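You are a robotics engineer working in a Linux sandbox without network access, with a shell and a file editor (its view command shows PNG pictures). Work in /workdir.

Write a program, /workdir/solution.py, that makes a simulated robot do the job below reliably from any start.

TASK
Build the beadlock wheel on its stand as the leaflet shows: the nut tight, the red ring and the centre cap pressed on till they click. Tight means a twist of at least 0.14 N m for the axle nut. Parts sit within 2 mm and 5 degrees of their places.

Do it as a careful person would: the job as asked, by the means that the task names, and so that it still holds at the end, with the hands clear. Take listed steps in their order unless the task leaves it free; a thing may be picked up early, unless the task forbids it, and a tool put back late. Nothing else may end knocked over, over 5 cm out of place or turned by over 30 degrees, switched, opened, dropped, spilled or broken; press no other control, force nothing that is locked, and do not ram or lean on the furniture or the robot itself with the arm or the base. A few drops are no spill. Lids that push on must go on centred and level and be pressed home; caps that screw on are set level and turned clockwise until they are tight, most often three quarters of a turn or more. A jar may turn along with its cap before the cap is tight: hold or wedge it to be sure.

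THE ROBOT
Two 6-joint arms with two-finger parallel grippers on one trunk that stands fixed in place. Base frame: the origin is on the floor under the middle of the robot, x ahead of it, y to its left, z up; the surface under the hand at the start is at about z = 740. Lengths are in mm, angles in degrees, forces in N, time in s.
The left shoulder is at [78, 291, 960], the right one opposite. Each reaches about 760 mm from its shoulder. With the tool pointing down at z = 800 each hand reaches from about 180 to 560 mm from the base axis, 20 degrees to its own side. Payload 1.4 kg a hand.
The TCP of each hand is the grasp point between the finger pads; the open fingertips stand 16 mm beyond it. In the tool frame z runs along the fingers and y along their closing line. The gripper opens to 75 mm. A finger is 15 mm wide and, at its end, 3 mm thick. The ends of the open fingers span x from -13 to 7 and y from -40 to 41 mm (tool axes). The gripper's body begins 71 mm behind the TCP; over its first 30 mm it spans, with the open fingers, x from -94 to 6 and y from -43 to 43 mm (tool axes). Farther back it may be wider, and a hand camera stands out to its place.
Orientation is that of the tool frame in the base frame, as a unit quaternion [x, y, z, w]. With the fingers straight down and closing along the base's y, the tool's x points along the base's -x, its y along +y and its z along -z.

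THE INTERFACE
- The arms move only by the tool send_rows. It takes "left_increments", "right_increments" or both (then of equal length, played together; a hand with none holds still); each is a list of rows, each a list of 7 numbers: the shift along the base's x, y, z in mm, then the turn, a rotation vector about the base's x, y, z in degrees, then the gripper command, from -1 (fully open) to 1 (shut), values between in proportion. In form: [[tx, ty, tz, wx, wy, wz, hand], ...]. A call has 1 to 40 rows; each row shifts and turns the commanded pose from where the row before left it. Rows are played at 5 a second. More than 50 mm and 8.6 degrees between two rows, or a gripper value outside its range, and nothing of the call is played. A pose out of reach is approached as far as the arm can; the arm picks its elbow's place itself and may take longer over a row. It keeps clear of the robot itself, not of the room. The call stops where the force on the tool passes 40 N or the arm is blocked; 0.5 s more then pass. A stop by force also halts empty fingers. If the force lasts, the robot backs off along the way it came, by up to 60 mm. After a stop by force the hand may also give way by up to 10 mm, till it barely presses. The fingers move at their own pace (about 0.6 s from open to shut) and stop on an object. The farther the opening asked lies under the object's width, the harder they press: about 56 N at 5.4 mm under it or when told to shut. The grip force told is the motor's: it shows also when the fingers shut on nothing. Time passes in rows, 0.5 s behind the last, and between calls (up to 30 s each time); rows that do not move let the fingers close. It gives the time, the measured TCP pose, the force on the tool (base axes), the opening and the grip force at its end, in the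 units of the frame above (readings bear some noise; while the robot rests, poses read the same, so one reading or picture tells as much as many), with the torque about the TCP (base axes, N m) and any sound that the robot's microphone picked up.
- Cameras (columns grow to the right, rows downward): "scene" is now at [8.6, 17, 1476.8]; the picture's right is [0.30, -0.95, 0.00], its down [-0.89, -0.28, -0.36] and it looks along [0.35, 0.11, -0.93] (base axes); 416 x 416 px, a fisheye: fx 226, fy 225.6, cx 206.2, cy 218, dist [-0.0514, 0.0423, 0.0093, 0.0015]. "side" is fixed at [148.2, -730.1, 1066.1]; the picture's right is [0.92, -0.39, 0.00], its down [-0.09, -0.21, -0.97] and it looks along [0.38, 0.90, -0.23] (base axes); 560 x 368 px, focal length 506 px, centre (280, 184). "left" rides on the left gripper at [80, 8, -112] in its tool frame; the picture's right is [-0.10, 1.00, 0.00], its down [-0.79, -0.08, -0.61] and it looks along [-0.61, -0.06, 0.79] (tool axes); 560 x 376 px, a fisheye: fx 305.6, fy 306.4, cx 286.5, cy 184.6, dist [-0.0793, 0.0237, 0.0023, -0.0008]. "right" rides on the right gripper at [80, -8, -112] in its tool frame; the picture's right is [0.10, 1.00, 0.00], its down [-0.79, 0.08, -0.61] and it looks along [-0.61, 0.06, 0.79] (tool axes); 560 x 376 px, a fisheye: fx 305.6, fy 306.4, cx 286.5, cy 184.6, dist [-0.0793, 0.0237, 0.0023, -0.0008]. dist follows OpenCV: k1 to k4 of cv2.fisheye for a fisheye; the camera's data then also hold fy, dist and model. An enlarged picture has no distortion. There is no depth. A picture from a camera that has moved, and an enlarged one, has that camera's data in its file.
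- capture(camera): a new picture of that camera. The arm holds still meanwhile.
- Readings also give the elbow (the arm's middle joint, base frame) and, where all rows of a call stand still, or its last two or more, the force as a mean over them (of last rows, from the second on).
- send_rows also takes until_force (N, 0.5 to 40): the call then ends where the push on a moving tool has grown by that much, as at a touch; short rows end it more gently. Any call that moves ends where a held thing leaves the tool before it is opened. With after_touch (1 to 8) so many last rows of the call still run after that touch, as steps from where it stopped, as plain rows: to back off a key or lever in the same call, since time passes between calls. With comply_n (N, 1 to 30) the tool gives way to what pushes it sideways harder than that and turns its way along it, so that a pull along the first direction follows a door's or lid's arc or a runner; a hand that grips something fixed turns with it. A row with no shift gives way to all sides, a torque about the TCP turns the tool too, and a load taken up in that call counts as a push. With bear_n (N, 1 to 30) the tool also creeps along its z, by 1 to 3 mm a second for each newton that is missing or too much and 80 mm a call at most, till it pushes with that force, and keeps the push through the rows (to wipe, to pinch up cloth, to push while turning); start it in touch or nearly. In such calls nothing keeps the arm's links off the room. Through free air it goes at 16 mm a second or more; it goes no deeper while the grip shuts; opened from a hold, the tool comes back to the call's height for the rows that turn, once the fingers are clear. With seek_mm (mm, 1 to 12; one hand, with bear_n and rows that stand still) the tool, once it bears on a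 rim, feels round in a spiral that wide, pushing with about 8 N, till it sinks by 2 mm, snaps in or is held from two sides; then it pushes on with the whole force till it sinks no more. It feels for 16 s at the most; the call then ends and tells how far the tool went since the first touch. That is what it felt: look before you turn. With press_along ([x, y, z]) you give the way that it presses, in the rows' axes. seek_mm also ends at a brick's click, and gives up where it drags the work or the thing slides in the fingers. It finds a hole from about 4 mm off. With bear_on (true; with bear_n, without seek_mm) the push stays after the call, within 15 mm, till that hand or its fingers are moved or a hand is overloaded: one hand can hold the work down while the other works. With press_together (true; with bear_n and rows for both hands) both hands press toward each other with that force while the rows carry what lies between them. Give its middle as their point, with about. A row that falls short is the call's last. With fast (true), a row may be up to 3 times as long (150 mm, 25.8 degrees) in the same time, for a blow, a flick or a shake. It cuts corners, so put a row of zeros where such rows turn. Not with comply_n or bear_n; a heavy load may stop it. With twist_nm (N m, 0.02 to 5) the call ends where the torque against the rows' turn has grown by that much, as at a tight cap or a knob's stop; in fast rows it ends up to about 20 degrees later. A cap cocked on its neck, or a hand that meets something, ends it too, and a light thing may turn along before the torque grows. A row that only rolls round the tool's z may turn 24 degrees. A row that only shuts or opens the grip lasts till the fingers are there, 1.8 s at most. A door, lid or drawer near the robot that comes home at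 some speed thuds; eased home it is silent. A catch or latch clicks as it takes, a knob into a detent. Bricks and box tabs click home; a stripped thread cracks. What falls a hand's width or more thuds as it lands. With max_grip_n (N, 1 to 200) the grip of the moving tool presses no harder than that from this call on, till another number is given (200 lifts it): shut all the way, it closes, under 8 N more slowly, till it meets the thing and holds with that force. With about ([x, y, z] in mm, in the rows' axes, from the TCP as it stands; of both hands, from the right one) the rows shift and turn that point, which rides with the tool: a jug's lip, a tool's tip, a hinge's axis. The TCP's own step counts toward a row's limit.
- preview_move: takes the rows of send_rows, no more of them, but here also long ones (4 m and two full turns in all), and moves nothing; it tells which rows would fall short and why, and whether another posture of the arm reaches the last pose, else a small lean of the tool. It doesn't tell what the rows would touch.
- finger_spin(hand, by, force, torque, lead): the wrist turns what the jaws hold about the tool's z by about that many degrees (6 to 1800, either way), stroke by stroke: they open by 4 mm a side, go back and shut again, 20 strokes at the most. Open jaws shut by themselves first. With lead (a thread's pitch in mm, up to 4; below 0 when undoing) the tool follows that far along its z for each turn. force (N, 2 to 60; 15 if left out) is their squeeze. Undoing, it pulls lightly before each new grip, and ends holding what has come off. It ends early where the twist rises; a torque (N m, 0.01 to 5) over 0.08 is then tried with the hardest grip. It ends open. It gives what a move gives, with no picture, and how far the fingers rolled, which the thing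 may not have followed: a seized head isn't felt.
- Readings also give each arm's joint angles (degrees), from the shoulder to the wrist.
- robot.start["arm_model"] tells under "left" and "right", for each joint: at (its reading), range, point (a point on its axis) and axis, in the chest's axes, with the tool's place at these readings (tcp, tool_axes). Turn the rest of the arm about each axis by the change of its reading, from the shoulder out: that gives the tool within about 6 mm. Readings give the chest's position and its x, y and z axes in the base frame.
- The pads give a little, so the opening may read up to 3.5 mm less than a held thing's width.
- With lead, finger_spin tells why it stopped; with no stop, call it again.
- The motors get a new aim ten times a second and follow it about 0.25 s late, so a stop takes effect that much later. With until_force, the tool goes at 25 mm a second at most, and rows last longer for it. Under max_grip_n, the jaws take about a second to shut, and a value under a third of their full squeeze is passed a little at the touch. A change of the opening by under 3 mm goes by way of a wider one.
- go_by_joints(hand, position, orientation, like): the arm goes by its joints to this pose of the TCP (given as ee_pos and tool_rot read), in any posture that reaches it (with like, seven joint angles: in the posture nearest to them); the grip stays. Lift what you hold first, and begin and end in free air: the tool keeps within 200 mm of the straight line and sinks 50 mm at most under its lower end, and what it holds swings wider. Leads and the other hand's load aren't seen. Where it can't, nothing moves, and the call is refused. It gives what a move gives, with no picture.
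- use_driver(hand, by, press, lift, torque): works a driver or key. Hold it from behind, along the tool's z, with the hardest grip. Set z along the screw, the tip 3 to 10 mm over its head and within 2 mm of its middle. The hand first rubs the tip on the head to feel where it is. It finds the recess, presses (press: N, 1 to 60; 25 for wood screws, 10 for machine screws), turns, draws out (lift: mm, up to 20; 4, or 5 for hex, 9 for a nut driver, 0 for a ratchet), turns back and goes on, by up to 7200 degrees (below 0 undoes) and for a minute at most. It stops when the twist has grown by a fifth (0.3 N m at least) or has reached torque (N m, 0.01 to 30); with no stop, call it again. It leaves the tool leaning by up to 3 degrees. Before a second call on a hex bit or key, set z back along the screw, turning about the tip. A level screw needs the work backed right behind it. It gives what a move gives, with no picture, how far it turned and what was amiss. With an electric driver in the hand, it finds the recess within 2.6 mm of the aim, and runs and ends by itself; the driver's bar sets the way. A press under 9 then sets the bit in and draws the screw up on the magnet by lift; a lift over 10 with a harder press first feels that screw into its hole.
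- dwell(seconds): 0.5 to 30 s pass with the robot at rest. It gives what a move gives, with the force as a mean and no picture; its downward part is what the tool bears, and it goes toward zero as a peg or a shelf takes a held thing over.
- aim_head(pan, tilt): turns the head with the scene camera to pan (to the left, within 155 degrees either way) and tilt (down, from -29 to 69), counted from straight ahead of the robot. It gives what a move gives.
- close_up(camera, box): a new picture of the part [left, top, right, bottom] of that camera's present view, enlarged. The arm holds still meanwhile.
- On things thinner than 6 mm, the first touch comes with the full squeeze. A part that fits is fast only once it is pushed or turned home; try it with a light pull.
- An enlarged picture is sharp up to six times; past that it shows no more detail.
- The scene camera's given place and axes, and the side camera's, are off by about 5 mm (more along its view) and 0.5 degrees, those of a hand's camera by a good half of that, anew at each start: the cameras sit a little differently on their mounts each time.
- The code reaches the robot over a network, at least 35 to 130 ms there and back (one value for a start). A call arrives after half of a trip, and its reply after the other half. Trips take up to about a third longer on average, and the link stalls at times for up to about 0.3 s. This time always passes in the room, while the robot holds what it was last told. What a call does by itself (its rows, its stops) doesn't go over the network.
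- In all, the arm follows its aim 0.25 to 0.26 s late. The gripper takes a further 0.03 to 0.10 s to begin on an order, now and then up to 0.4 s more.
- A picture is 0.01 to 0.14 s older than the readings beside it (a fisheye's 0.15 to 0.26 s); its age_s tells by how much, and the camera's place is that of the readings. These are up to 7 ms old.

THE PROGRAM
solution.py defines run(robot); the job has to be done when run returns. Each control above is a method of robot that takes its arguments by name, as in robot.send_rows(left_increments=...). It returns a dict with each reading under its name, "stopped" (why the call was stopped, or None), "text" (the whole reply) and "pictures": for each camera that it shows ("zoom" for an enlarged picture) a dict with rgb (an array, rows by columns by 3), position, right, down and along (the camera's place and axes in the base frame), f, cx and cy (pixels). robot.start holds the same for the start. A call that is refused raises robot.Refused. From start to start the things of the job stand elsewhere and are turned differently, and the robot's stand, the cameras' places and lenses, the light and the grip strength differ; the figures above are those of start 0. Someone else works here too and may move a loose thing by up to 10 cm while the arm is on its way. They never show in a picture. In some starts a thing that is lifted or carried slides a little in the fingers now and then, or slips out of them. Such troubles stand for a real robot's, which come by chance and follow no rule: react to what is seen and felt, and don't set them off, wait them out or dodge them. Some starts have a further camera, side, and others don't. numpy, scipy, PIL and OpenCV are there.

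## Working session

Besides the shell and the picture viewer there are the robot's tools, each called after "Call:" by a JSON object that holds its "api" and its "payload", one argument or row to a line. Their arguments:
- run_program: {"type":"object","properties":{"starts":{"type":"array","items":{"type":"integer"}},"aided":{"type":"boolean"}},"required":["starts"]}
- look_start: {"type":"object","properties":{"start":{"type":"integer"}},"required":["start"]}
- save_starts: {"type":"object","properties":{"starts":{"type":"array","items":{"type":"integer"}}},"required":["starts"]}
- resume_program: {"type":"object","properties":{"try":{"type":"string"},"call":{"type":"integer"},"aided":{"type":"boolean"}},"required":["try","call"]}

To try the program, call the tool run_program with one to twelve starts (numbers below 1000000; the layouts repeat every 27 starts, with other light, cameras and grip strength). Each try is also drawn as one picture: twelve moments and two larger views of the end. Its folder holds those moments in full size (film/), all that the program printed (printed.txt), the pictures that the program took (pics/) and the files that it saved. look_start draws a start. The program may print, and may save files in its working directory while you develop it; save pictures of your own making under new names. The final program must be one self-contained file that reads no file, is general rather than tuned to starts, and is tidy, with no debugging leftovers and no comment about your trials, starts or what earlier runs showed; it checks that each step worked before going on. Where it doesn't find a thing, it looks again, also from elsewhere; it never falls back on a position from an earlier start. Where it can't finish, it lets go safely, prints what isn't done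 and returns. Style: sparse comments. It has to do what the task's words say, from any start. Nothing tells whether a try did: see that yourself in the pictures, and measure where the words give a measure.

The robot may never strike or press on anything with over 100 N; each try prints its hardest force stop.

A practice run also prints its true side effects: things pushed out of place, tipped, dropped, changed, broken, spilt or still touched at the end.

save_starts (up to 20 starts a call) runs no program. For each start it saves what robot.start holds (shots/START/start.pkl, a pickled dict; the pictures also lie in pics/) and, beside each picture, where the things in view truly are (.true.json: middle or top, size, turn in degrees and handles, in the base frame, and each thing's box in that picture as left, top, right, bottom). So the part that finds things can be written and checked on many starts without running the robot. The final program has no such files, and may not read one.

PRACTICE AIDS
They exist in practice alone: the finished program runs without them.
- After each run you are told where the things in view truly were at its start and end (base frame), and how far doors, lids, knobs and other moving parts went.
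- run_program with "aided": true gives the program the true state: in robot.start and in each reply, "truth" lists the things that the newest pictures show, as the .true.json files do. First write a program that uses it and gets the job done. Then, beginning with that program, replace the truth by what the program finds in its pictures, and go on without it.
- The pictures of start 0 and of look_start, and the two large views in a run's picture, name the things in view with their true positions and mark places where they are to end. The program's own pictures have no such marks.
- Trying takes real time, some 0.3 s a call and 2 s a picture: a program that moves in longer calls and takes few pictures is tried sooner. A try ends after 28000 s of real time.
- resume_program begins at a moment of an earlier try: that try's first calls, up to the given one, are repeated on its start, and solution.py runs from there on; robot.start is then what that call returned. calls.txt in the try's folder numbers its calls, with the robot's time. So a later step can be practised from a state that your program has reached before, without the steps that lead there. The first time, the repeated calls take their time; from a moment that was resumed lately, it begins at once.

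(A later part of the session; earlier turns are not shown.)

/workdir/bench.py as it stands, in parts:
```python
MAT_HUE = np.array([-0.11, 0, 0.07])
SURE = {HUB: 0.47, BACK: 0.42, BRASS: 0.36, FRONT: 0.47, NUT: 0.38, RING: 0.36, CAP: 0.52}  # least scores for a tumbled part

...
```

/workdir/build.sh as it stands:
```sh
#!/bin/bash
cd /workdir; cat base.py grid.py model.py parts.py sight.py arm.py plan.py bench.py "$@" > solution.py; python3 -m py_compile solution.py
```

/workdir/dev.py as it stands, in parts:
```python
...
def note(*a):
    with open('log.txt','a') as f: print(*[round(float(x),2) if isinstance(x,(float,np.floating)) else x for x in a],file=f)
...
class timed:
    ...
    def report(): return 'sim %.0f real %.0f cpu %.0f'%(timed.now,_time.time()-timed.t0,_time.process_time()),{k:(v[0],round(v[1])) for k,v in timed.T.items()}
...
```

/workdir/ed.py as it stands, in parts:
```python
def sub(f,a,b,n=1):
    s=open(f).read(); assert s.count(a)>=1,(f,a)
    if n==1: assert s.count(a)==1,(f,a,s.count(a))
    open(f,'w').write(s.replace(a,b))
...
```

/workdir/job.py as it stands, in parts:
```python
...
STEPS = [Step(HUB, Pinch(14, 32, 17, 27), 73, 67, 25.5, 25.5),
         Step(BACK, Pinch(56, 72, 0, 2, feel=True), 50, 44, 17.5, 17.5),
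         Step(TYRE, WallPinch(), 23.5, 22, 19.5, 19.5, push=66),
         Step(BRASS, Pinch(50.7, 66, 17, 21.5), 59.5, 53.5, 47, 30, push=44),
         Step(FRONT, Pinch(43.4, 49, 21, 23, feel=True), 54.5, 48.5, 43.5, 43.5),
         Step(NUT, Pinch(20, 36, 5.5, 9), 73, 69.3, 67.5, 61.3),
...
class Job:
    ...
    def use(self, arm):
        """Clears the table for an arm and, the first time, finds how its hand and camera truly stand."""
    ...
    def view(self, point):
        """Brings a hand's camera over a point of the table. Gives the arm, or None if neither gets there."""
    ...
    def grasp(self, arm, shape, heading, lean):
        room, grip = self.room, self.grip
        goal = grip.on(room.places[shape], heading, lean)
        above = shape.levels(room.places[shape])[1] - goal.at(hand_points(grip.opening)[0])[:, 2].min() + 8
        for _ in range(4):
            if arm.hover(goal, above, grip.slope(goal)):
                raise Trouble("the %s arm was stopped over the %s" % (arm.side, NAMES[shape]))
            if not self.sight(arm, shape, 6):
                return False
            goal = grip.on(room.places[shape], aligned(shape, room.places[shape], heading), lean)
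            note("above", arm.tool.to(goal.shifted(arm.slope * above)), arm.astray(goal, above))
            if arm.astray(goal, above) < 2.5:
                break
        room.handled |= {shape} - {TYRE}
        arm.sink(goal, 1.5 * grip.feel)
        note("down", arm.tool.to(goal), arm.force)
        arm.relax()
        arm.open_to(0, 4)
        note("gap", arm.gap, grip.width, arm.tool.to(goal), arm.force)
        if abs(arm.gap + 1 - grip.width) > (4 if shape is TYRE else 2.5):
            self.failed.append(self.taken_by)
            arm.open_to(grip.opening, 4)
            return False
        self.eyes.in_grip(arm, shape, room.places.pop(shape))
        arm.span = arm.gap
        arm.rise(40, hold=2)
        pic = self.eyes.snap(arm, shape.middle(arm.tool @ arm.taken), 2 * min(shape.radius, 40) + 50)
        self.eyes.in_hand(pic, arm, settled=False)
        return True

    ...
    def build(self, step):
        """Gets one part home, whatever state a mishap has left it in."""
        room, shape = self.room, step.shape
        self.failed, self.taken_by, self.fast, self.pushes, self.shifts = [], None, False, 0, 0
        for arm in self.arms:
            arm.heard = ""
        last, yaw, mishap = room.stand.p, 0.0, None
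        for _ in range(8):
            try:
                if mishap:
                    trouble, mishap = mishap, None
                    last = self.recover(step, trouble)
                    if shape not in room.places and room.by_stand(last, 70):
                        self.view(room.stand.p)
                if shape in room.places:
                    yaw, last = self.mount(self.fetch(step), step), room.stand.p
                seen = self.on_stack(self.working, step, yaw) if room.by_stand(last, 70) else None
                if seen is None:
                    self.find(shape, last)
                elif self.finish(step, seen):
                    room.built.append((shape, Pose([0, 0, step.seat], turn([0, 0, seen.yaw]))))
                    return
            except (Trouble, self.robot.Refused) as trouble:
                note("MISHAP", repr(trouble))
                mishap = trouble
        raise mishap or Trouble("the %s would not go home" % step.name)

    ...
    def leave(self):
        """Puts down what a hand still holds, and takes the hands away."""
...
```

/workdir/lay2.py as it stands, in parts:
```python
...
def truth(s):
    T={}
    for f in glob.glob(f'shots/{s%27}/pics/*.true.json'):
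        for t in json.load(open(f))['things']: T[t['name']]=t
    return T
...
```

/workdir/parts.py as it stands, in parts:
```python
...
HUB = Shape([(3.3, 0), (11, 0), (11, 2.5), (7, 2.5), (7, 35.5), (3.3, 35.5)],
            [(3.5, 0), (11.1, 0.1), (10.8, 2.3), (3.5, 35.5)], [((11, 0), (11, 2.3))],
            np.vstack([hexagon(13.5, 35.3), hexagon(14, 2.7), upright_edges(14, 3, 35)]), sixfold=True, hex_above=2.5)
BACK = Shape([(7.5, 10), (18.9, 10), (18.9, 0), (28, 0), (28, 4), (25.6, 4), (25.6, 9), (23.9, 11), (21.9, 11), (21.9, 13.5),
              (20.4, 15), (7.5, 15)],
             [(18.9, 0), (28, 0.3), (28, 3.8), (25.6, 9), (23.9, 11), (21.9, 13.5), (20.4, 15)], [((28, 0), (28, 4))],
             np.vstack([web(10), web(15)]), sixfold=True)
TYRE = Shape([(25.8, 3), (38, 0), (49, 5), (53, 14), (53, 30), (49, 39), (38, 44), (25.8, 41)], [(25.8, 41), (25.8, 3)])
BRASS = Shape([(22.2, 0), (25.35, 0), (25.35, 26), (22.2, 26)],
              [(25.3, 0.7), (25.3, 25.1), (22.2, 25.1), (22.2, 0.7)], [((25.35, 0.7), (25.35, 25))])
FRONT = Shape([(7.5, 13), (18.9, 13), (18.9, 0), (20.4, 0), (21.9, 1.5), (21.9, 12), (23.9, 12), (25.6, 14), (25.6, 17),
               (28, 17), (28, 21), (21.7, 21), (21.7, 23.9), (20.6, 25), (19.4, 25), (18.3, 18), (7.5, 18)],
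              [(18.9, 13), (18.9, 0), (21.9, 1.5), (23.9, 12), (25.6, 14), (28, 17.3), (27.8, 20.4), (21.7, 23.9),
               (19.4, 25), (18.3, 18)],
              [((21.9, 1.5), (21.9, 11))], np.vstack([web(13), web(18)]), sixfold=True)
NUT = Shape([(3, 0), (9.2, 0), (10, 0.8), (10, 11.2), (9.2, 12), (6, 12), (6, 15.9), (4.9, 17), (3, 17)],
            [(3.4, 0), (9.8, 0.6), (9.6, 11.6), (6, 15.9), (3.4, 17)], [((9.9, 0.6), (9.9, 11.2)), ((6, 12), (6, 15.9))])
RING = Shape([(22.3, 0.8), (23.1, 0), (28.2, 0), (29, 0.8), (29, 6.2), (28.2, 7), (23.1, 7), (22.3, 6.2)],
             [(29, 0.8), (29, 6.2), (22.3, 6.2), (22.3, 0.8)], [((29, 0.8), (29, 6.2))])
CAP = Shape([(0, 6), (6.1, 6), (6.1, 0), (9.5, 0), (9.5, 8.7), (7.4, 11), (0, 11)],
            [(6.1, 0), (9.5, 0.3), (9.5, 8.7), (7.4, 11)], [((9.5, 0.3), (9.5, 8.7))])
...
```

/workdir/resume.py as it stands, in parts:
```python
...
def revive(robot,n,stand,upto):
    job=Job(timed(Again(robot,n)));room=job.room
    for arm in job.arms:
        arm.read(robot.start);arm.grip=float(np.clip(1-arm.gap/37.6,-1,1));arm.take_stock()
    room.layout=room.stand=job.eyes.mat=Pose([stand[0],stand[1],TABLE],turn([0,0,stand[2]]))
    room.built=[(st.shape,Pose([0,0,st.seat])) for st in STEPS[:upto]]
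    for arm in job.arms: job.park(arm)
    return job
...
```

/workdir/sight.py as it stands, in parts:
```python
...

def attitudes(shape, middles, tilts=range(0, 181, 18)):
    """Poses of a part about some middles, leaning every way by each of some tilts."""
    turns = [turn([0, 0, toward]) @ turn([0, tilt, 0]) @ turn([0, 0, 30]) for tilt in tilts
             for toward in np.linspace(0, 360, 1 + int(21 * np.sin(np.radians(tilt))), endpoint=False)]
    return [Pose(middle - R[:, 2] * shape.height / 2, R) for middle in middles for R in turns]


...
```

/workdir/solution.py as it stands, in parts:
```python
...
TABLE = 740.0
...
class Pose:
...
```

```bash
cd /workdir && cat arm.py; cat d_topple.py; cat lg.sh; cat resume.py | head -60
```

```text
class Trouble(Exception):
    pass


class Slipped(Trouble):
    pass


class StandLost(Trouble):
    pass


class NoGrip(Trouble):
    pass


class Calibration:
    """Where the tool truly is at given joint readings: a Kalman filter on joint offsets, sag and a local rest."""

    DOUBT = np.r_[[2.0] * 6, 0, 0.6, 0.6, 2, 1.5, 0.8, 7, 7, 6, 0.5, 0.5, 0.5, [0.8] * 3, [0.35] * 3, [1.0] * 3, [0.2] * 3]

    def __init__(self, kin):
        self.kin, self.x, self.P = kin, np.zeros(30), np.diag(self.DOUBT ** 2)
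        self.last, self.odd = None, None

    def nearness(self, tool):
        return 0.0 if self.last is None else np.exp(-np.linalg.norm(self.last.to(tool) * [1, 1, 1, 3, 3, 3]) / 250)

    def weights(self, q):
        tool, pts, axes = self.kin.forward(q)
        return tool, (np.cross((pts[3] + tool.p) / 2 - pts, -UP) * axes).sum(1) / 300, pts, axes

    def tool(self, q):
        told, load, _, _ = self.weights(q)
        tool = self.kin.forward(q + self.x[:6] + self.x[6:12] * load)[0]
        tool = tool.turned(self.x[15:18], np.array([400, 0, TABLE])).shifted(self.x[12:15])
        return (tool @ Pose(self.x[18:21], turn(self.x[21:24]))).plus(self.x[24:] * self.nearness(told))

    def joints(self, goal, q, rounds=6):
        aim = goal
        for _ in range(rounds):
            q = self.kin.inverse(aim.plus(self.tool(q).to(self.kin.forward(q)[0])) if aim is goal else aim, q)
            if q is None:
                return None
            miss = self.tool(q).to(goal)
            if np.abs(miss).max() < 0.04:
                break
            aim = self.kin.forward(q)[0].plus(miss)
        return q

    def slopes(self, q, point):
        tool, load, pts, axes = self.weights(q)

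        def spin(ways, centres):
            return np.c_[np.radians(np.cross(ways, point - centres)), ways].T

        def slide(ways):
            return np.c_[ways, np.zeros((3, 3))].T

        eye, joints = np.eye(3), spin(axes, pts)
        return np.hstack([joints, joints * load, slide(eye), spin(eye, np.array([400, 0, TABLE])),
                          slide(tool.R.T), spin(tool.R.T, tool.p), slide(eye), spin(eye, tool.p)])

    def come_to(self, q):
        told = self.kin.forward(q)[0]
        keep = np.r_[np.ones(24), np.full(6, 0.7 * self.nearness(told))]
        self.x, self.last, self.odd = self.x * keep, told, None
        self.P = self.P * np.outer(keep, keep) + np.diag((1 - keep ** 2) * self.DOUBT ** 2)

    def spread(self, q, point):
        J = self.slopes(q, point)
        return J @ self.P @ J.T

    def learn(self, q, mount, seen, noise, gate=45):
        """Takes in a measured camera pose. One far off the mark counts only if a second view from the same stop agrees."""
        J, miss = self.slopes(q, seen.p), (self.tool(q) @ mount).to(seen)
        borne_out = self.odd is not None and np.linalg.norm((miss - self.odd) * [1, 1, 1, 3, 3, 3]) < 2
        P = self.P + np.diag(self.DOUBT ** 2) * borne_out
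        S = J @ P @ J.T + noise
        if miss @ np.linalg.solve(S, miss) > gate:
            self.odd = miss
            return False
        gain, before = P @ J.T @ np.linalg.inv(S), self.x
        for _ in range(3):
            self.x = before + gain @ ((self.tool(q) @ mount).to(seen) + J @ (self.x - before))
        self.P, self.odd = P - gain @ J @ P, None
        return True


class Arm:
    """One arm, steered in joint space so that the lag that friction leaves in each joint can be made up for."""

    LAG = np.array([[-0.25, -1.55, -0.8, -0.7, -0.45, -0.45], [0.25, 1.2, 0.55, 0.55, 0.45, 0.45]])
    RUN_UP = np.array([0.45, 0.8, 0.9, 0.9, 0.9, 1.0])
    STIFFNESS = np.array([80, 80, 80, 40, 10, 10])

    def __init__(self, robot, side):
        start = robot.start
        self.robot, self.side, self.sign = robot, side, 1 if side == "left" else -1
        self.kin = Kinematics(start["arm_model"][side], np.array(start["chest position"], float))
        self.cal = Calibration(self.kin)
        self.grip, self.holding, self.taken, self.span, self.heard = -1.0, [], None, 0.0, ""
        self.read(start)
        self.sent, self.aim = self.told, self.q.copy()
        self.lag, self.rising, self.slope = self.LAG.copy(), np.ones(6, bool), UP
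        self.lens = Cam(start["pictures"][side])
        self.nominal = self.mount = self.told.inv() @ self.lens.pose

    def read(self, reply):
        s = self.side
        self.reply, self.gap = reply, reply[s + "_finger_gap"]
        self.heard += str(reply.get("heard", ""))
        self.torque = np.array(reply[s + "_torque"])
        self.told = Pose(reply[s + "_ee_pos"], Rot.from_quat(reply[s + "_tool_rot"]).as_matrix())
        q = np.array(reply[s + "_joint angles"], float)[[0, 1, 3, 4, 5, 6]]
        tool, pts, axes = self.kin.forward(q)
        weight = np.repeat([1 / 0.12, 1 / 0.08], 3)
        J = np.c_[np.radians(np.cross(axes, tool.p - pts)), axes].T * weight[:, None]
        self.q = q + np.linalg.solve(J.T @ J + np.eye(6) / 0.05 ** 2, J.T @ (tool.to(self.told) * weight))

    @property
    def tool(self):
        return self.cal.tool(self.q)

    @property
    def load(self):
        return [(shape, self.tool @ held) for shape, held in self.holding]

    @property
    def twist(self):
        """The torque against a clockwise turn, from the reading and from how far the last joint trails its aim."""
        return (self.torque[2] + self.STIFFNESS[5] * np.radians(abs(self.aim - self.q)[5])) / 2

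    def bearing(self, point):
        return np.degrees(np.arctan2(point[1] - self.kin.pts[0, 1], point[0] - self.kin.pts[0, 0]))

    def joints(self, goal, q=None):
        q = self.cal.joints(goal, self.q if q is None else q)
        if q is None:
            raise Trouble("a pose is out of the %s arm's reach" % self.side)
        return q

    def send(self, aims, hold=1, **options):
        """Plays joint aims as rows, which count in tenths. Gives why they ended early, if they did."""
        rows, pose, why = [], self.sent, None
        for aim in aims:
            goal = self.kin.forward(aim)[0]
            way = pose.to(goal)
            rows_long = max(np.linalg.norm(way[:3]) / 48, np.linalg.norm(way[3:]) / 8.3) / (3 if options.get("fast") else 1)
            for left in range(max(int(np.ceil(rows_long)), 1), 0, -1):
                step = np.round(pose.to(goal) / left, 1)
                rows.append([*step.tolist(), self.grip])
                pose = pose.plus(step)
        rows += [[0.0] * 6 + [self.grip]] * hold
        for i in range(0, len(rows), 40):
            self.read(self.robot.send_rows(**{self.side + "_increments": rows[i:i + 40]}, **options))
            why = self.reply["stopped"] or next((k for k in self.reply if "reach" in k), None)
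            if why:
                note("STOPPED", why)
                self.take_stock()
                break
        else:
            self.sent, self.aim = pose, aims[-1] if len(aims) else self.aim
        if self.holding and ("left the tool" in str(why) or self.gap < self.span - 6):
            raise Slipped("a part slipped out of the %s hand" % self.side)
        return why

    def take_stock(self):
        """After rows that ended early, makes the commanded pose the measured one."""
        self.sent, self.aim = self.told, self.q.copy()
        place, axes, angles = (self.reply[self.side + key] for key in ("_ee_pos", "_tool_rot", "_joint angles"))
        with contextlib.suppress(self.robot.Refused):
            self.read(self.robot.go_by_joints(hand=self.side, position=place, orientation=axes, like=angles))

    def leads(self, path):
        """Aims that carry each joint along a path against its friction."""
        aims, mark, lag = [], self.q, self.LAG.mean(0)
        for q in path:
            moves = np.abs(q - mark) > 0.12
            lag = np.where(moves, np.where(q > mark, self.LAG[1], self.LAG[0]), lag)
            mark = np.where(moves, q, mark)
            aims.append(q + lag)
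        return aims

    def give(self, force, torque=(0, 0, 0)):
        """How far the aims must lie off the joints for the tool to bear with a force and a torque."""
        tool, pts, axes = self.kin.forward(self.q)
        return np.degrees((np.cross(axes, tool.p - pts) @ force / 1000 + axes @ torque) / self.STIFFNESS)

    def line(self, goal, step=20.0, start=None, q=None):
        """Joint angles along the straight way to a pose, slowing toward its end."""
        start, path = start or self.tool, []
        way = start.to(goal)
        n = int(np.ceil(1.3 * max(np.linalg.norm(way[:3]) / step, np.linalg.norm(way[3:]) / 6, 0.5)))
        for t in np.arange(1, n + 1) / n:
            q = self.joints(start.plus(way * (t + 0.3 * np.sin(np.pi * t) * t)), q)
            path.append(q)
        return path

    def move(self, goal, step=20.0, hold=1):
        return self.send(self.leads(self.line(goal, step)), hold)

    def rise(self, by, step=20.0, hold=1):
        return self.move(self.tool.shifted(UP * by), step, hold)

    def fall(self, goal, top, bottom):
        """Joint angles from one height over a pose to another, with no joint turning back before the pose."""
        path, way = [], 2 * self.rising - 1
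        for z in [*np.linspace(top, bottom, max(int(np.ceil((top - bottom) / 4)), 2) + 1), min(bottom, 5), 0]:
            path.append(self.joints(goal.shifted(self.slope * z), path[-1] if path else None))
        return (np.minimum.accumulate((path * way)[::-1])[::-1] * way)[:-2]

    def hover(self, goal, height, slope=UP):
        """Comes down to a height over a pose with each joint running as it will to the end, and learns their lag."""
        q, self.slope = self.joints(goal), slope
        last = q - self.joints(goal.shifted(slope * 6), q)
        self.rising = np.where(np.abs(last) > 0.04, last > 0, self.rising)
        way, which = 2 * self.rising - 1, (self.rising.astype(int), np.arange(6))
        path = self.fall(goal, height + 14, height)
        path[:2] -= np.outer([1, 0.5], way * np.maximum(self.RUN_UP - way * (path[2] - path[0]), 0))
        why = self.send(self.leads(self.line(self.cal.tool(path[0]), 12)) + list(path[1:] + self.lag[which]), 2)
        if not why:
            note("    lag", self.aim - self.q - self.lag[which], way)
            self.lag[which] += 0.6 * (np.clip(self.aim - self.q, self.LAG[which] - 1, self.LAG[which] + 1) - self.lag[which])
        return why

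    def astray(self, goal, height):
        """How far the tool is from where it should hover over a pose."""
        return np.linalg.norm(self.cal.tool(self.fall(goal, height + 14, height)[-1]).p - self.tool.p)

    def sink(self, goal, press=0.0):
        """Goes on down from hovering."""
        aims = list(self.fall(goal, self.tool.p[2] - goal.p[2], 0)[1:] + self.lag[self.rising.astype(int), np.arange(6)])
        return self.send(aims + [aims[-1] + self.give(-UP * press)] * (press > 0), 2)

    def wiggle(self, size=1.0, roll=0.0):
        """Keeps bearing down while the wrist circles, so that a part finds its way in."""
        middle = np.r_[self.aim[:3], self.aim[3:] - self.lag[self.rising.astype(int), np.arange(6)][3:]]
        swings = [[0, 0, 0, (0.65 + 0.5 * s) * np.cos(a), (0.45 + 1.2 * s) * np.sin(a), roll * np.sin(a * 1.5)]
                  for a, s in zip(np.arange(12) * np.pi / 3, np.linspace(0.4, 1, 12) * size)]
        return self.send([*(middle + swings), middle, self.aim], 2)

    def swing(self, q_end, hold=1):
        """Goes by the joints, never lower than the straight way."""
        a, b = self.kin.forward(self.q)[0], self.kin.forward(q_end)[0]
        n = int(np.ceil(1.3 * max(np.linalg.norm(b.p - a.p) / 35, np.abs(q_end - self.q).max() / 6, 1)))
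        path = []
        for t in np.arange(1, n + 1) / n:
            t += 0.3 * np.sin(np.pi * t) * t
            q = self.q + t * (q_end - self.q)
            pose = self.kin.forward(q)[0]
            sag = a.p[2] + t * (b.p[2] - a.p[2]) - pose.p[2]
            raised = self.kin.inverse(pose.shifted(UP * sag), q) if sag > 1 else q
            path.append(q if raised is None else raised)
        return self.send(self.leads(path), hold)

    def press(self, force, rows=3):
        """Bears straight down from where the tool stands."""
        friction = np.sign(self.give(-UP)) * np.ptp(self.LAG, axis=0) * [0, 0.5, 0.3, 0, 0, 0]
        end = self.q + self.LAG.mean(0) + self.give(-UP * force) + friction
        return self.send([self.aim + (end - self.aim) * t for t in np.arange(1, rows + 1) / rows], 2)

    def relax(self):
        return self.send([self.q + self.LAG.mean(0)])

    def open_to(self, gap, hold=2, **options):
        self.grip = float(np.clip(1 - gap / 37.6, -1, 1))
        self.send([], hold, **options)

_rest=best_rest
MODE={'flip':False}
def best_rest(arm,room,shape,held,gap,spots):
    return _rest(arm,room,shape,held@Pose([0,0,shape.height],turn([180,0,0])) if MODE['flip'] else held,gap,spots)
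def topple(job,shape):
    room=job.room;MODE['flip']=True
    for k in range(2):
        place=room.places[shape];g=job.grip=WaistPinch(shape,place)
        spots={a:room.free_spots(shape,a)[:9:4] for a in job.arms}
        c,arm,h,l=best_grip(job.arms if k==0 else [arm],room,shape,g,g.leans,place,lambda a,held:best_rest(a,room,shape,held,g.opening,spots[a])[0])
        note('topple',NAMES[shape],c,arm and arm.side,h,l)
        if arm is None: MODE['flip']=False;return
        job.taken_by=arm,h,l;job.use(arm);arm.open_to(g.opening,0)
        job.travel(arm,g.on(place,h,l).shifted(UP*(62-g.low)))
        if k==0: job.sight(arm,shape,20)
    try:
        if job.grasp(arm,shape,h,l): job.set_down(arm,spots[arm])
    finally: MODE['flip']=False
#!/bin/bash
grep -v "fix\|   stand\|   hand\|still\|since\|  lag\|locate" runs/$1*/log.txt -h | cut -c1-${2:-230}

import pickle
class Again:
    def __init__(s,r,n): s.r=r;s.start=pickle.load(open('/workdir/shots/%d/start.pkl'%n,'rb'))
    def __getattr__(s,k): return getattr(s.r,k)
def revive(robot,n,stand,upto):
    job=Job(timed(Again(robot,n)));room=job.room
    for arm in job.arms:
        arm.read(robot.start);arm.grip=float(np.clip(1-arm.gap/37.6,-1,1));arm.take_stock()
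    room.layout=room.stand=job.eyes.mat=Pose([stand[0],stand[1],TABLE],turn([0,0,stand[2]]))
    room.built=[(st.shape,Pose([0,0,st.seat])) for st in STEPS[:upto]]
    for arm in job.arms: job.park(arm)
    return job
def truth(job,arm,names=('axle nut','wheel stand','front rim half','beadlock ring')):
    job.eyes.snap(arm,job.room.stand.at([0,0,60]),120)
    return {t['name'][:9]:(t.get('yaw'),t['centre']) for t in timed.last.get('truth',[]) if t['name'] in names}
```

```bash
cd /workdir && for f in runs/04[4-9]*/log.txt runs/05*/log.txt; do awk -v f=$f '/^=====/{s=$2" "$3} /MISHAP/{print f, s, $0}' $f; done | cut -c1-140; cat util.py; cat ed.py
```

```text
runs/044_start179/log.txt nut 0.0 MISHAP Trouble('the nut is nowhere to be seen')
runs/044_start179/log.txt nut 0.0 MISHAP Trouble('the nut is nowhere to be seen')
runs/044_start179/log.txt nut 0.0 MISHAP Trouble('the nut is nowhere to be seen')
runs/044_start179/log.txt nut 0.0 MISHAP Trouble('the nut is nowhere to be seen')
runs/044_start179/log.txt nut 0.0 MISHAP Trouble('the nut is nowhere to be seen')
runs/044_start179/log.txt nut 0.0 MISHAP Trouble('the nut is nowhere to be seen')
runs/044_start179/log.txt nut 0.0 MISHAP Trouble('the nut is nowhere to be seen')
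runs/044_start179/log.txt nut 0.0 MISHAP Trouble('the nut is nowhere to be seen')
runs/044_start180/log.txt nut 0.0 MISHAP Trouble('the nut is not seen on the axle')
runs/044_start184/log.txt tyre 0.0 MISHAP Slipped('a part slipped out of the right hand')
runs/044_start187/log.txt back rim MISHAP Slipped('a part slipped out of the right hand')
runs/044_start194/log.txt hub 0.0 MISHAP Trouble('the hub could not be taken')
runs/044_start194/log.txt hub 0.0 MISHAP NoGrip('neither arm can take the hub')
runs/044_start194/log.txt front rim MISHAP StandLost('the stand is not where it was')
runs/045_start202/log.txt brass ring MISHAP Slipped('a part slipped out of the right hand')
runs/045_start202/log.txt brass ring MISHAP Slipped('a part slipped out of the right hand')
runs/045_start203/log.txt tyre 0.0 MISHAP Trouble('the tyre would not go on')
runs/045_start211/log.txt hub 0.0 MISHAP Slipped('a part slipped out of the right hand')
runs/045_start211/log.txt front rim MISHAP Slipped('a part slipped out of the right hand')
runs/046_start143/log.txt brass ring MISHAP Slipped('a part slipped out of the right hand')
runs/046_start143/log.txt brass ring MISHAP StandLost('the stand is not where it was')
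runs/046_start143/log.txt brass ring MISHAP StandLost('the stand is not where it was')
runs/046_start143/log.txt brass ring MISHAP StandLost('the stand is not where it was')
runs/046_start143/log.txt brass ring MISHAP StandLost('the stand is not where it was')
runs/046_start143/log.txt brass ring MISHAP StandLost('the stand is not where it was')
runs/046_start143/log.txt brass ring MISHAP StandLost('the stand is not where it was')
runs/046_start143/log.txt brass ring MISHAP StandLost('the stand is not where it was')
runs/046_start206/log.txt hub 0.0 MISHAP NoGrip('neither arm can take the hub')
runs/046_start206/log.txt brass ring MISHAP StandLost('the stand is not where it was')
runs/046_start214/log.txt brass ring MISHAP Slipped('a part slipped out of the right hand')
runs/046_start215/log.txt brass ring MISHAP Slipped('a part slipped out of the left hand')
runs/046_start216/log.txt brass ring MISHAP Slipped('a part slipped out of the left hand')
runs/046_start216/log.txt front rim MISHAP Slipped('a part slipped out of the right hand')
runs/046_start218/log.txt red ring MISHAP Slipped('a part slipped out of the left hand')
runs/047_start220/log.txt front rim MISHAP Slipped('a part slipped out of the right hand')
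runs/047_start220/log.txt front rim MISHAP Trouble('the front rim half is nowhere to be seen')
runs/047_start220/log.txt front rim MISHAP Trouble('the front rim half is nowhere to be seen')
runs/047_start220/log.txt front rim MISHAP Trouble('the front rim half is nowhere to be seen')
runs/047_start220/log.txt front rim MISHAP Trouble('the front rim half is nowhere to be seen')
runs/047_start220/log.txt front rim MISHAP Trouble('the front rim half is nowhere to be seen')
runs/047_start220/log.txt front rim MISHAP Trouble('the front rim half is nowhere to be seen')
runs/047_start225/log.txt back rim MISHAP Slipped('a part slipped out of the right hand')
runs/047_start227/log.txt nut 0.0 MISHAP Trouble('the nut would not tighten')
runs/047_start228/log.txt nut 0.0 MISHAP Trouble('the nut is not seen on the axle')
runs/047_start229/log.txt tyre 0.0 MISHAP Trouble('the tyre is nowhere to be seen')
runs/047_start229/log.txt tyre 0.0 MISHAP Trouble('the tyre is nowhere to be seen')
runs/047_start229/log.txt tyre 0.0 MISHAP Trouble('the tyre is nowhere to be seen')
runs/047_start229/log.txt tyre 0.0 MISHAP Trouble('the tyre is nowhere to be seen')
runs/047_start229/log.txt tyre 0.0 MISHAP Trouble('the tyre is nowhere to be seen')
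runs/047_start229/log.txt tyre 0.0 MISHAP Trouble('the tyre is nowhere to be seen')
runs/047_start229/log.txt tyre 0.0 MISHAP Trouble('the tyre is nowhere to be seen')
runs/050_start216/log.txt back rim MISHAP Trouble('the back rim half could not be taken')
runs/050_start216/log.txt back rim MISHAP Slipped('a part slipped out of the left hand')
runs/050_start216/log.txt back rim MISHAP Trouble('the back rim half could not be taken')
runs/050_start216/log.txt back rim MISHAP Slipped('a part slipped out of the left hand')
runs/050_start216/log.txt back rim MISHAP Slipped('a part slipped out of the left hand')
runs/050_start216/log.txt back rim MISHAP Trouble('the back rim half is nowhere to be seen')
runs/050_start219/log.txt back rim MISHAP Trouble('the back rim half could not be taken')
runs/050_start219/log.txt back rim MISHAP Trouble('the back rim half could not be taken')
runs/050_start219/log.txt back rim MISHAP Trouble('the back rim half could not be taken')
runs/050_start219/log.txt back rim MISHAP Trouble('the back rim half could not be taken')
runs/050_start219/log.txt back rim MISHAP Trouble('the back rim half could not be taken')
runs/050_start219/log.txt back rim MISHAP Trouble('the back rim half could not be taken')
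runs/050_start219/log.txt back rim MISHAP Trouble('the back rim half is nowhere to be seen')
runs/050_start223/log.txt back rim MISHAP Trouble('the back rim half could not be taken')
runs/050_start223/log.txt back rim MISHAP Trouble('the back rim half could not be taken')
runs/050_start223/log.txt back rim MISHAP Trouble('the back rim half could not be taken')
runs/050_start223/log.txt back rim MISHAP Trouble('the back rim half could not be taken')
runs/050_start223/log.txt back rim MISHAP Trouble('the back rim half could not be taken')
runs/050_start223/log.txt back rim MISHAP Trouble('the back rim half could not be taken')
runs/050_start223/log.txt back rim MISHAP Trouble('the back rim half could not be taken')
runs/050_start223/log.txt back rim MISHAP Trouble('the back rim half could not be taken')
runs/050_start230/log.txt back rim MISHAP Slipped('a part slipped out of the left hand')
runs/050_start230/log.txt brass ring MISHAP Slipped('a part slipped out of the right hand')
runs/052_start143/log.txt brass ring MISHAP Slipped('a part slipped out of the right hand')
runs/052_start220/log.txt red ring MISHAP Slipped('a part slipped out of the right hand')
runs/052_start229/log.txt red ring MISHAP StandLost('the stand is not where it was')
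runs/052_start232/log.txt back rim MISHAP Slipped('a part slipped out of the left hand')
runs/052_start238/log.txt front rim MISHAP Slipped('a part slipped out of the right hand')
runs/052_start239/log.txt front rim MISHAP Slipped('a part slipped out of the left hand')
import json,glob,pickle,sys,time,os
for _f in ('base.py','grid.py','model.py','parts.py','sight.py','arm.py','plan.py','bench.py'): exec(open('/workdir/'+_f).read())
np.set_printoptions(suppress=True,precision=2,linewidth=170)
def note(*a): print(*[round(float(x),2) if isinstance(x,(float,np.floating)) else x for x in a])
def show(*a,**k): pass
def loadp(path):
    path=path.replace('.png','')
    d=json.load(open(path+'.json'));d['rgb']=cv2.imread(path+'.png')[:,:,::-1].copy()
    return Picture(d)
def save(n,*ims,cols=None):
    cols=cols or len(ims)
    h=max(i.shape[0] for i in ims);w=max(i.shape[1] for i in ims)
    M=np.zeros(((len(ims)+cols-1)//cols*h,cols*w,3),np.uint8)
    for k,i in enumerate(ims):
        if i.ndim==2:i=np.dstack([i]*3)
        M[k//cols*h:k//cols*h+i.shape[0],k%cols*w:k%cols*w+i.shape[1]]=np.clip(i,0,255)
    cv2.imwrite(f'/workdir/v/{n}.png',M[:,:,::-1])
def overlay(pic,items,size=560,gamma=0.6,half=None,others=(),centre=None,label=''):
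    uv=np.vstack([pic.visible(s,p,others)[1] for s,p in items])
    c=(uv.max(0)+uv.min(0))/2 if centre is None else centre;h=half or (uv.max(0)-uv.min(0)).max()/2+12
    k=size/(2*h);M=np.array([[k,0,size/2-k*c[0]],[0,k,size/2-k*c[1]]])
    im=cv2.warpAffine(pic.rgb,M,(size,size),flags=cv2.INTER_CUBIC)
    im=(255*(im/255.)**gamma).astype(np.uint8)
    for q in uv@M[:,:2].T+M[:,2]: cv2.circle(im,(int(q[0]*16),int(q[1]*16)),10,(0,255,0),-1,cv2.LINE_AA,4)
    cv2.putText(im,label,(3,12),0,.42,(255,0,255),1)
    return im
PARTS={v:k for k,v in NAMES.items()}
from lay2 import truth
TNAMES={'HUB':'hexagon hub','BACK':'back rim half','TYRE':'crawler tyre','BRASS':'brass weight ring','FRONT':'front rim half','NUT':'axle nut','RING':'beadlock ring','CAP':'centre cap','STAND':'wheel stand'}
def tpose(s,n):
    t=truth(s)[TNAMES[n]];return Pose([*t['centre'][:2],740],turn([0,0,t['yaw']+(90 if n=='STAND' else 0)]))
def dumps(run):
    out=[];f=open(f'/workdir/runs/{run}/dump.pkl','rb')
    try:
        while 1: out.append(pickle.load(f))
    except EOFError: pass
    Z=[(p,json.load(open(p))) for p in sorted(glob.glob(f'/workdir/runs/{run}/pics/*_zoom.json'),key=lambda p:int(os.path.basename(p).split('_')[0]))];k=0
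    for d in out:
        while abs(Z[k][1]['f']-d['f'])>.01 or abs(Z[k][1]['cx']-d['c'][0])>.01: k+=1
        d['file']=Z[k][0][:-5];k+=1
    return out
class FakeArm: pass
def scene(d):
    pic=loadp(d['file']);pic.mount=Pose(*d['mount']);pic.mark_fingers(pic.mount,d['gap']);pic=pic.placed(Pose(*d['pose']))
    room=Room();room.stand=Pose(*d['stand']);room.places={PARTS[n]:Pose(*p) for n,p in d['places'].items()};room.built=[(PARTS[n],Pose(*p)) for n,p in d['built']]
    eyes=Eyes(None,room);eyes.mat=Pose(*d['mat']);a=FakeArm();a.tool=pic.pose@pic.mount.inv();a.holding=[(PARTS[n],Pose(*p)) for n,p in d['holding']];a.gap=d['gap']
    return pic,room,eyes,a
Arm.force=property(lambda a:np.array(a.reply[a.side+'_contact_force']))
def sub(f,a,b,n=1):
    s=open(f).read(); assert s.count(a)>=1,(f,a)
    if n==1: assert s.count(a)==1,(f,a,s.count(a))
    open(f,'w').write(s.replace(a,b))
def between(f,a,b,new):
    s=open(f).read();i=s.index(a);j=s.index(b,i) if b else len(s)
    open(f,'w').write(s[:i]+new+s[j:])
```

```bash
cd /workdir && cat > /tmp/e.py <<'EOF'
import sys; sys.path.insert(0,'/workdir')
from ed import *
sub('sight.py','''def attitudes(shape, middles, tilts=range(0, 181, 18)):
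    """Poses of a part about some middles, leaning every way by each of some tilts."""
''','''def attitudes(shape, middles, tilts=range(0, 181, 18)):
    """Poses of a part about some middles, leaning every way by each of some tilts. The broad tyre only lies propped."""
    tilts = (0, 12, 24, 36) if shape is TYRE else tilts
''')
sub('bench.py','SURE = {HUB: 0.47, BACK: 0.42, BRASS: 0.36, FRONT: 0.47, NUT: 0.38, RING: 0.36, CAP: 0.52}  # least scores for a tumbled part',
 'SURE = {HUB: 0.47, BACK: 0.42, TYRE: 0.36, BRASS: 0.36,\n        FRONT: 0.47, NUT: 0.38, RING: 0.36, CAP: 0.52}  # least scores for a tumbled part')
sub('job.py','room.handled |= {shape} - {TYRE}','room.handled.add(shape)')
EOF
python3 /tmp/e.py
python3 - <<'EOF'
import sys; sys.path.insert(0,'/workdir')
from lay2 import truth
for k,v in truth(248%27).items(): print(k,v.get('centre'),v.get('yaw'))
EOF
ls shots | tr '\n' ' '; cat lay2.py | head -20; grep -h -A3 "===== tyre" runs/052_start23*/log.txt | head -30;  awk '/^===== tyre/{f=1} /^===== brass/{f=0} f&&/locate|  grip|placed/' runs/052_start23*/log.txt | cut -c1-100
```

```text
hexagon hub [503.0, 232.0, 758.0] -3.0
back rim half [594.0, 261.0, 748.0] 93.0
brass weight ring [417.0, 64.0, 753.0] 85.0
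crawler tyre [683.0, 131.0, 762.0] -61.0
front rim half [500.0, -88.0, 753.0] -143.0
axle nut [426.0, -51.0, 748.0] -120.0
beadlock ring [338.0, -73.0, 743.0] 176.0
centre cap [663.0, -3.0, 745.0] -168.0
printed bumper [272.0, -180.0, 749.0] -51.0
brown mailer left inner wall [179.0, -248.0, 741.0] None
brown mailer left wall top [157.0, -270.0, 741.0] None
brown mailer left outer wall [134.0, -293.0, 741.0] None
brown mailer left back ear [183.0, -356.0, 741.0] None
wheel stand [552.0, 35.0, 776.0] -135.0
brown mailer left lid wing [233.0, -420.0, 741.0] None
0 1 10 11 12 13 14 15 16 17 18 19 2 20 21 22 23 24 25 26 3 4 5 5000 5001 5002 5003 5004 5005 5006 5007 5008 5009 5010 5011 5012 5013 5014 5015 5016 5017 5018 5019 54 6 7 8 9 import json,pickle,glob,numpy as np
np.set_printoptions(suppress=True)
def truth(s):
    T={}
    for f in glob.glob(f'shots/{s%27}/pics/*.true.json'):
        for t in json.load(open(f))['things']: T[t['name']]=t
    return T
if __name__=='__main__':
  for s in range(27):
    T=truth(s)
    st=T['wheel stand'];a=np.radians(st['yaw']+90);R=np.array([[np.cos(a),np.sin(a)],[-np.sin(a),np.cos(a)]])
    o=f"{s:2d} "
    for n in ['hexagon hub','back rim half','crawler tyre','brass weight ring','front rim half','axle nut','beadlock ring','centre cap','wheel leaflet','printed bumper','door lever']:
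        if n in T:
            v=R@(np.array(T[n]['centre'][:2])-st['centre'][:2]); o+=f"{n[:4]}({v[0]:.0f},{v[1]:.0f}) "
            if n=='wheel leaflet': o+=f"{T[n]['yaw']-st['yaw']:.0f} "
    print(o)
    print('     L',[int(np.hypot(T[n]['centre'][0]-60,T[n]['centre'][1]-300)) for n in ['wheel stand','hexagon hub','back rim half','crawler tyre','brass weight ring','front rim half','axle nut','beadlock ring','centre cap']],'R',[int(np.hypot(T[n]['centre'][0]-60,T[n]['centre'][1]+300)) for n in ['wheel stand','hexagon hub','back rim half','crawler tyre','brass weight ring','front rim half','axle nut','beadlock ring','centre cap']])
===== tyre 0.0 ('sim 144 real 268 cpu 33', {'aim_head': (2, 2), 'capture': (2, 3), 'close_up': (55, 93), 'send_rows': (57, 98)})
plan 5.56 right [-40.12  40.  ] 0.0
   fix [-1.18 -0.77 -0.86 -0.2  -0.66 -0.21] 3 [0.67 0.62 0.49]
   locate [572.6   56.99 740.  ] -0.0 0.0 0.52 True
--
===== tyre 0.0 ('sim 166 real 292 cpu 43', {'aim_head': (2, 2), 'capture': (2, 3), 'close_up': (60, 97), 'send_rows': (61, 98), 'go_by_joints': (1, 1)})
plan 4.9 left [ 43.4 -40. ] 0.0
   fix [-0.7  -1.56  0.03  0.29 -0.26 -0.11] 4 [0.46 0.42 0.35]
   locate [614.09 133.99 740.  ] -0.0 0.0 0.71 True
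--
===== tyre 0.0 ('sim 143 real 246 cpu 27', {'aim_head': (2, 1), 'capture': (2, 2), 'close_up': (56, 92), 'send_rows': (54, 89)})
plan 3.82 left [ 66.55 -40.  ] 0.0
   fix [ 1.06 -1.    0.62  0.18  0.43 -0.13] 4 [0.43 0.45 0.41]
   locate [396.49 551.27 740.  ] -0.0 0.0 0.54 True
--
===== tyre 0.0 ('sim 177 real 336 cpu 43', {'aim_head': (2, 2), 'capture': (2, 3), 'close_up': (73, 129), 'send_rows': (62, 111)})
plan 6.55 left [ 59.31 -45.  ] 0.0
   fix [-1.03 -1.35 -0.76 -0.11 -0.14 -0.19] 2 [0.55 0.36 0.44]
   locate [716.84 106.5  740.  ] -0.0 0.0 0.56 True
--
===== tyre 0.0 ('sim 163 real 303 cpu 40', {'aim_head': (2, 2), 'capture': (2, 2), 'close_up': (72, 117), 'send_rows': (62, 98)})
plan 4.38 left [ 32.02 -40.  ] 0.0
   fix [ 0.13 -0.78  0.15  0.14 -0.32 -0.11] 2 [0.59 0.32 0.41]
   locate [545.01  41.34 740.  ] -0.0 0.0 0.64 True
--
===== tyre 0.0 ('sim 135 real 250 cpu 31', {'aim_head': (2, 2), 'capture': (2, 2), 'close_up': (56, 83), 'send_rows': (53, 93)})
plan 5.07 left [ 57.57 -40.  ] 0.0
   fix [-0.52 -0.66  0.19 -0.06  0.12 -0.25] 1 [0.55 0.39 0.43]
   locate [612.52 124.71 740.  ] -0.0 0.0 0.61 True
--
   locate [572.6   56.99 740.  ] -0.0 0.0 0.52 True
   locate [572.6  57.1 740. ] -0.0 0.0 0.49 True
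   grip [-0.97  0.69  0.79 -0.55 -0.2   0.  ] 0.54
placed [-0.09 -0.2  19.71] 0.02 0.43 0.76
   locate [614.09 133.99 740.  ] -0.0 0.0 0.71 True
   locate [614.36 133.85 740.  ] -0.0 0.0 0.59 True
   locate [614.26 134.11 740.  ] -0.0 0.0 0.63 True
   grip [-0.21  0.02  0.23  0.25  0.1  -0.  ] 0.9
placed [ 0.05 -0.04 19.53] -0.01 0.2 0.84
   locate [396.49 551.27 740.  ] -0.0 0.0 0.54 True
   locate [396.58 551.36 740.  ] -0.0 0.0 0.54 True
   locate [396.31 551.32 740.  ] -0.0 0.0 0.52 True
   grip [-0.01 -0.36  0.85  0.32  0.94  0.  ] 0.63
placed [ 0.16  0.3  19.67] 0.04 0.32 0.82
   locate [716.84 106.5  740.  ] -0.0 0.0 0.56 True
   locate [716.67 106.44 740.  ] -0.0 0.0 0.58 True
   locate [715.71 106.53 740.  ] -0.0 0.0 0.52 True
   grip [ 0.05 -0.23  0.68  0.48  0.97 -0.  ] 0.57
placed [-0.25 -0.   19.49] 0.06 0.18 0.69
   locate [545.01  41.34 740.  ] -0.0 0.0 0.64 True
   locate [544.92  41.28 740.  ] -0.0 0.0 0.6 True
   locate [545.04  41.33 740.  ] -0.0 0.0 0.61 True
   grip [ 0.35 -0.88  0.4   0.66  0.64 -0.  ] 0.83
placed [ 0.07 -0.08 19.76] -0.01 0.15 0.83
   locate [612.52 124.71 740.  ] -0.0 0.0 0.61 True
   locate [612.62 124.62 740.  ] -0.0 0.0 0.6 True
   locate [613.15 124.47 740.  ] -0.0 0.0 0.57 True
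   locate [612.68 124.73 740.  ] -0.0 0.0 0.61 True
   locate [612.59 124.84 740.  ] -0.0 0.0 0.61 True
   grip [ 0.08 -0.37  0.15  0.38  0.42  0.  ] 0.82
placed [-0.21  0.16 19.59] 0.04 0.3 0.82
   locate [655.37 -37.03 740.  ] 0.0 0.0 0.62 True
   locate [655.25 -37.14 740.  ] 0.0 0.0 0.43 True
   locate [654.92 -36.97 740.  ] 0.0 0.0 0.41 True
   locate [655.12 -37.01 740.  ] 0.0 0.0 0.43 True
   grip [ 0.53 -0.87  2.58 -0.05 -0.48  0.  ] 0.6
placed [-0.12 -0.28 19.74] 0.0 0.23 0.79
   locate [667.59 103.6  740.  ] -0.0 0.0 0.49 True
   locate [667.74 103.48 740.  ] -0.0 0.0 0.51 True
   locate [667.69 103.62 740.  ] -0.0 0.0 0.49 True
   grip [-0.69 -0.72  0.85  0.89  0.66 -0.  ] 0.68
placed [ 0.07  0.   19.72] -0.01 0.06 0.77
```

Call:
{"api": "save_starts", "payload": {
  "starts": [248]
}}

```text
shots/248: start.pkl, pics/000_scene.true.json, pics/000_right.true.json, pics/000_left.true.json, pics/000_side.true.json
```

```bash
cd /workdir && cat > d_r248.py <<'EOF'

def run(robot):
    job=revive(robot,248,(552,35,-45),2);room=job.room
    for shape,(x,y) in {BRASS:(417,64),FRONT:(500,-88),NUT:(426,-51),RING:(338,-73),CAP:(663,-3)}.items():
        room.places[shape]=Pose([x,y,TABLE])
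    for arm in job.arms:
        with contextlib.suppress(Trouble): job.use(arm)
    room.handled|={HUB,BACK,TYRE}
    job.view(room.stand.p)
    note('TRUTH',truth(job,job.working,('crawler tyre','wheel stand','centre cap')))
    try: job.build(STEPS[2])
    except Trouble as e: note('FAILED',repr(e))
    note('TRUTH',truth(job,job.working,('crawler tyre','wheel stand','centre cap')),timed.report())
    job.leave()
EOF
sed -i 's/for _ in range(8):\n            try/XX/' job.py
./build.sh dev.py job.py resume.py d_r248.py; sed -i 's/^        for _ in range(8):$/        for _ in range(3):/' solution.py; grep -n "in range(3):" solution.py
```

```text
808:        for _ in range(3):
1807:        for _ in range(3):
2107:        for _ in range(3):
```

Call:
{"api": "resume_program", "payload": {
  "try": "053_start248",
  "call": 143,
  "aided": true
}}

```text
start 248: the program ran to its end; ended at 548 s after 211 calls; force stops 0; side effects: none; picture: runs/055_start248/film.png
truly, at the start (base frame, mm): hexagon hub middle [503.0, 232.0, 758.0], turned -3.0 degrees; back rim half middle [594.0, 261.0, 748.0], turned 93.0 degrees; brass weight ring middle [417.0, 64.0, 753.0], turned 85.0 degrees; crawler tyre middle [683.0, 131.0, 762.0], turned -61.0 degrees; front rim half middle [500.0, -88.0, 753.0], turned -143.0 degrees; axle nut middle [426.0, -51.0, 748.0], turned -120.0 degrees; beadlock ring middle [338.0, -73.0, 743.0], turned 176.0 degrees; centre cap middle [663.0, -3.0, 745.0], turned -168.0 degrees; printed bumper middle [272.0, -180.0, 749.0], turned -51.0 degrees; brown mailer left inner wall middle [179.0, -248.0, 741.0], turned to -0.0 degrees (shut 90.0, open 0.0); brown mailer left wall top middle [157.0, -270.0, 741.0],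 turned to -0.0 degrees (shut 90.0, open 0.0); brown mailer left outer wall middle [134.0, -293.0, 741.0], turned to -0.0 degrees (shut 90.0, open 0.0); brown mailer left back ear middle [183.0, -356.0, 741.0], turned to 0.0 degrees (shut 90.0, open 0.0); brown mailer left lid wing middle [233.0, -420.0, 741.0], turned to 0.0 degrees (shut 90.0, open 0.0); wheel stand middle [552.0, 35.0, 776.0], turned -135.0 degrees; brown mailer middle [51.0, -376.0, 741.0], turned -135.0 degrees
truly, at the end (base frame, mm): hexagon hub middle [551.0, 36.0, 784.0], turned -29.0 degrees; back rim half middle [551.0, 36.0, 765.0], turned 91.0 degrees; brass weight ring middle [417.0, 64.0, 753.0], turned 85.0 degrees; crawler tyre middle [603.0, -25.0, 770.0], turned -133.0 degrees; front rim half middle [500.0, -88.0, 753.0], turned -143.0 degrees; axle nut middle [426.0, -51.0, 748.0], turned -120.0 degrees; beadlock ring middle [338.0, -73.0, 743.0], turned 176.0 degrees; centre cap middle [665.0, -3.0, 745.0], turned -173.0 degrees; brown mailer left back ear middle [183.0, -356.0, 741.0], turned to 0.0 degrees (shut 90.0, open 0.0); brown mailer left wall top middle [157.0, -270.0, 741.0], turned to -0.0 degrees (shut 90.0, open 0.0); brown mailer left inner wall middle [179.0, -248.0, 741.0], turned to -0.0 degrees (shut 90.0, open 0.0); brown mailer left outer wall middle [134.0, -293.0, 741.0], turned to -0.0 degrees (shut 90.0, open 0.0); brown mailer left lid wing middle [233.0, -420.0, 741.0], turned to 0.0 degrees (shut 90.0, open 0.0); printed bumper middle [272.0, -180.0, 749.0], turned -51.0 degrees; brown mailer back wall middle [108.0, -433.0, 741.0], turned to -0.0 degrees (shut 90.0, open 0.0); brown mailer lid middle [164.0, -489.0, 741.0], turned to -0.0 degrees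 (shut 90.0, open 0.0)
truly, parts that move: brown mailer left inner wall turns from 90 (shut) to 0 (open) degrees: -0 at the start, -0 to -0 on the way, -0 at the end; brown mailer left wall top turns from 90 (shut) to 0 (open) degrees: -0 at the start, -0 to -0 on the way, -0 at the end; brown mailer left outer wall turns from 90 (shut) to 0 (open) degrees: -0 at the start, -0 to -0 on the way, -0 at the end; brown mailer left back ear turns from 90 (shut) to 0 (open) degrees: 0 at the start, 0 to 0 on the way, 0 at the end; brown mailer left lid wing turns from 90 (shut) to 0 (open) degrees: 0 at the start, 0 to 0 on the way, 0 at the end; brown mailer back wall turns from 90 (shut) to 0 (open) degrees: -0 at the start, -0 to -0 on the way, -0 at the end; brown mailer lid turns from 90 (shut) to 0 (open) degrees: -0 at the start, -0 to -0 on the way, -0 at the end
```

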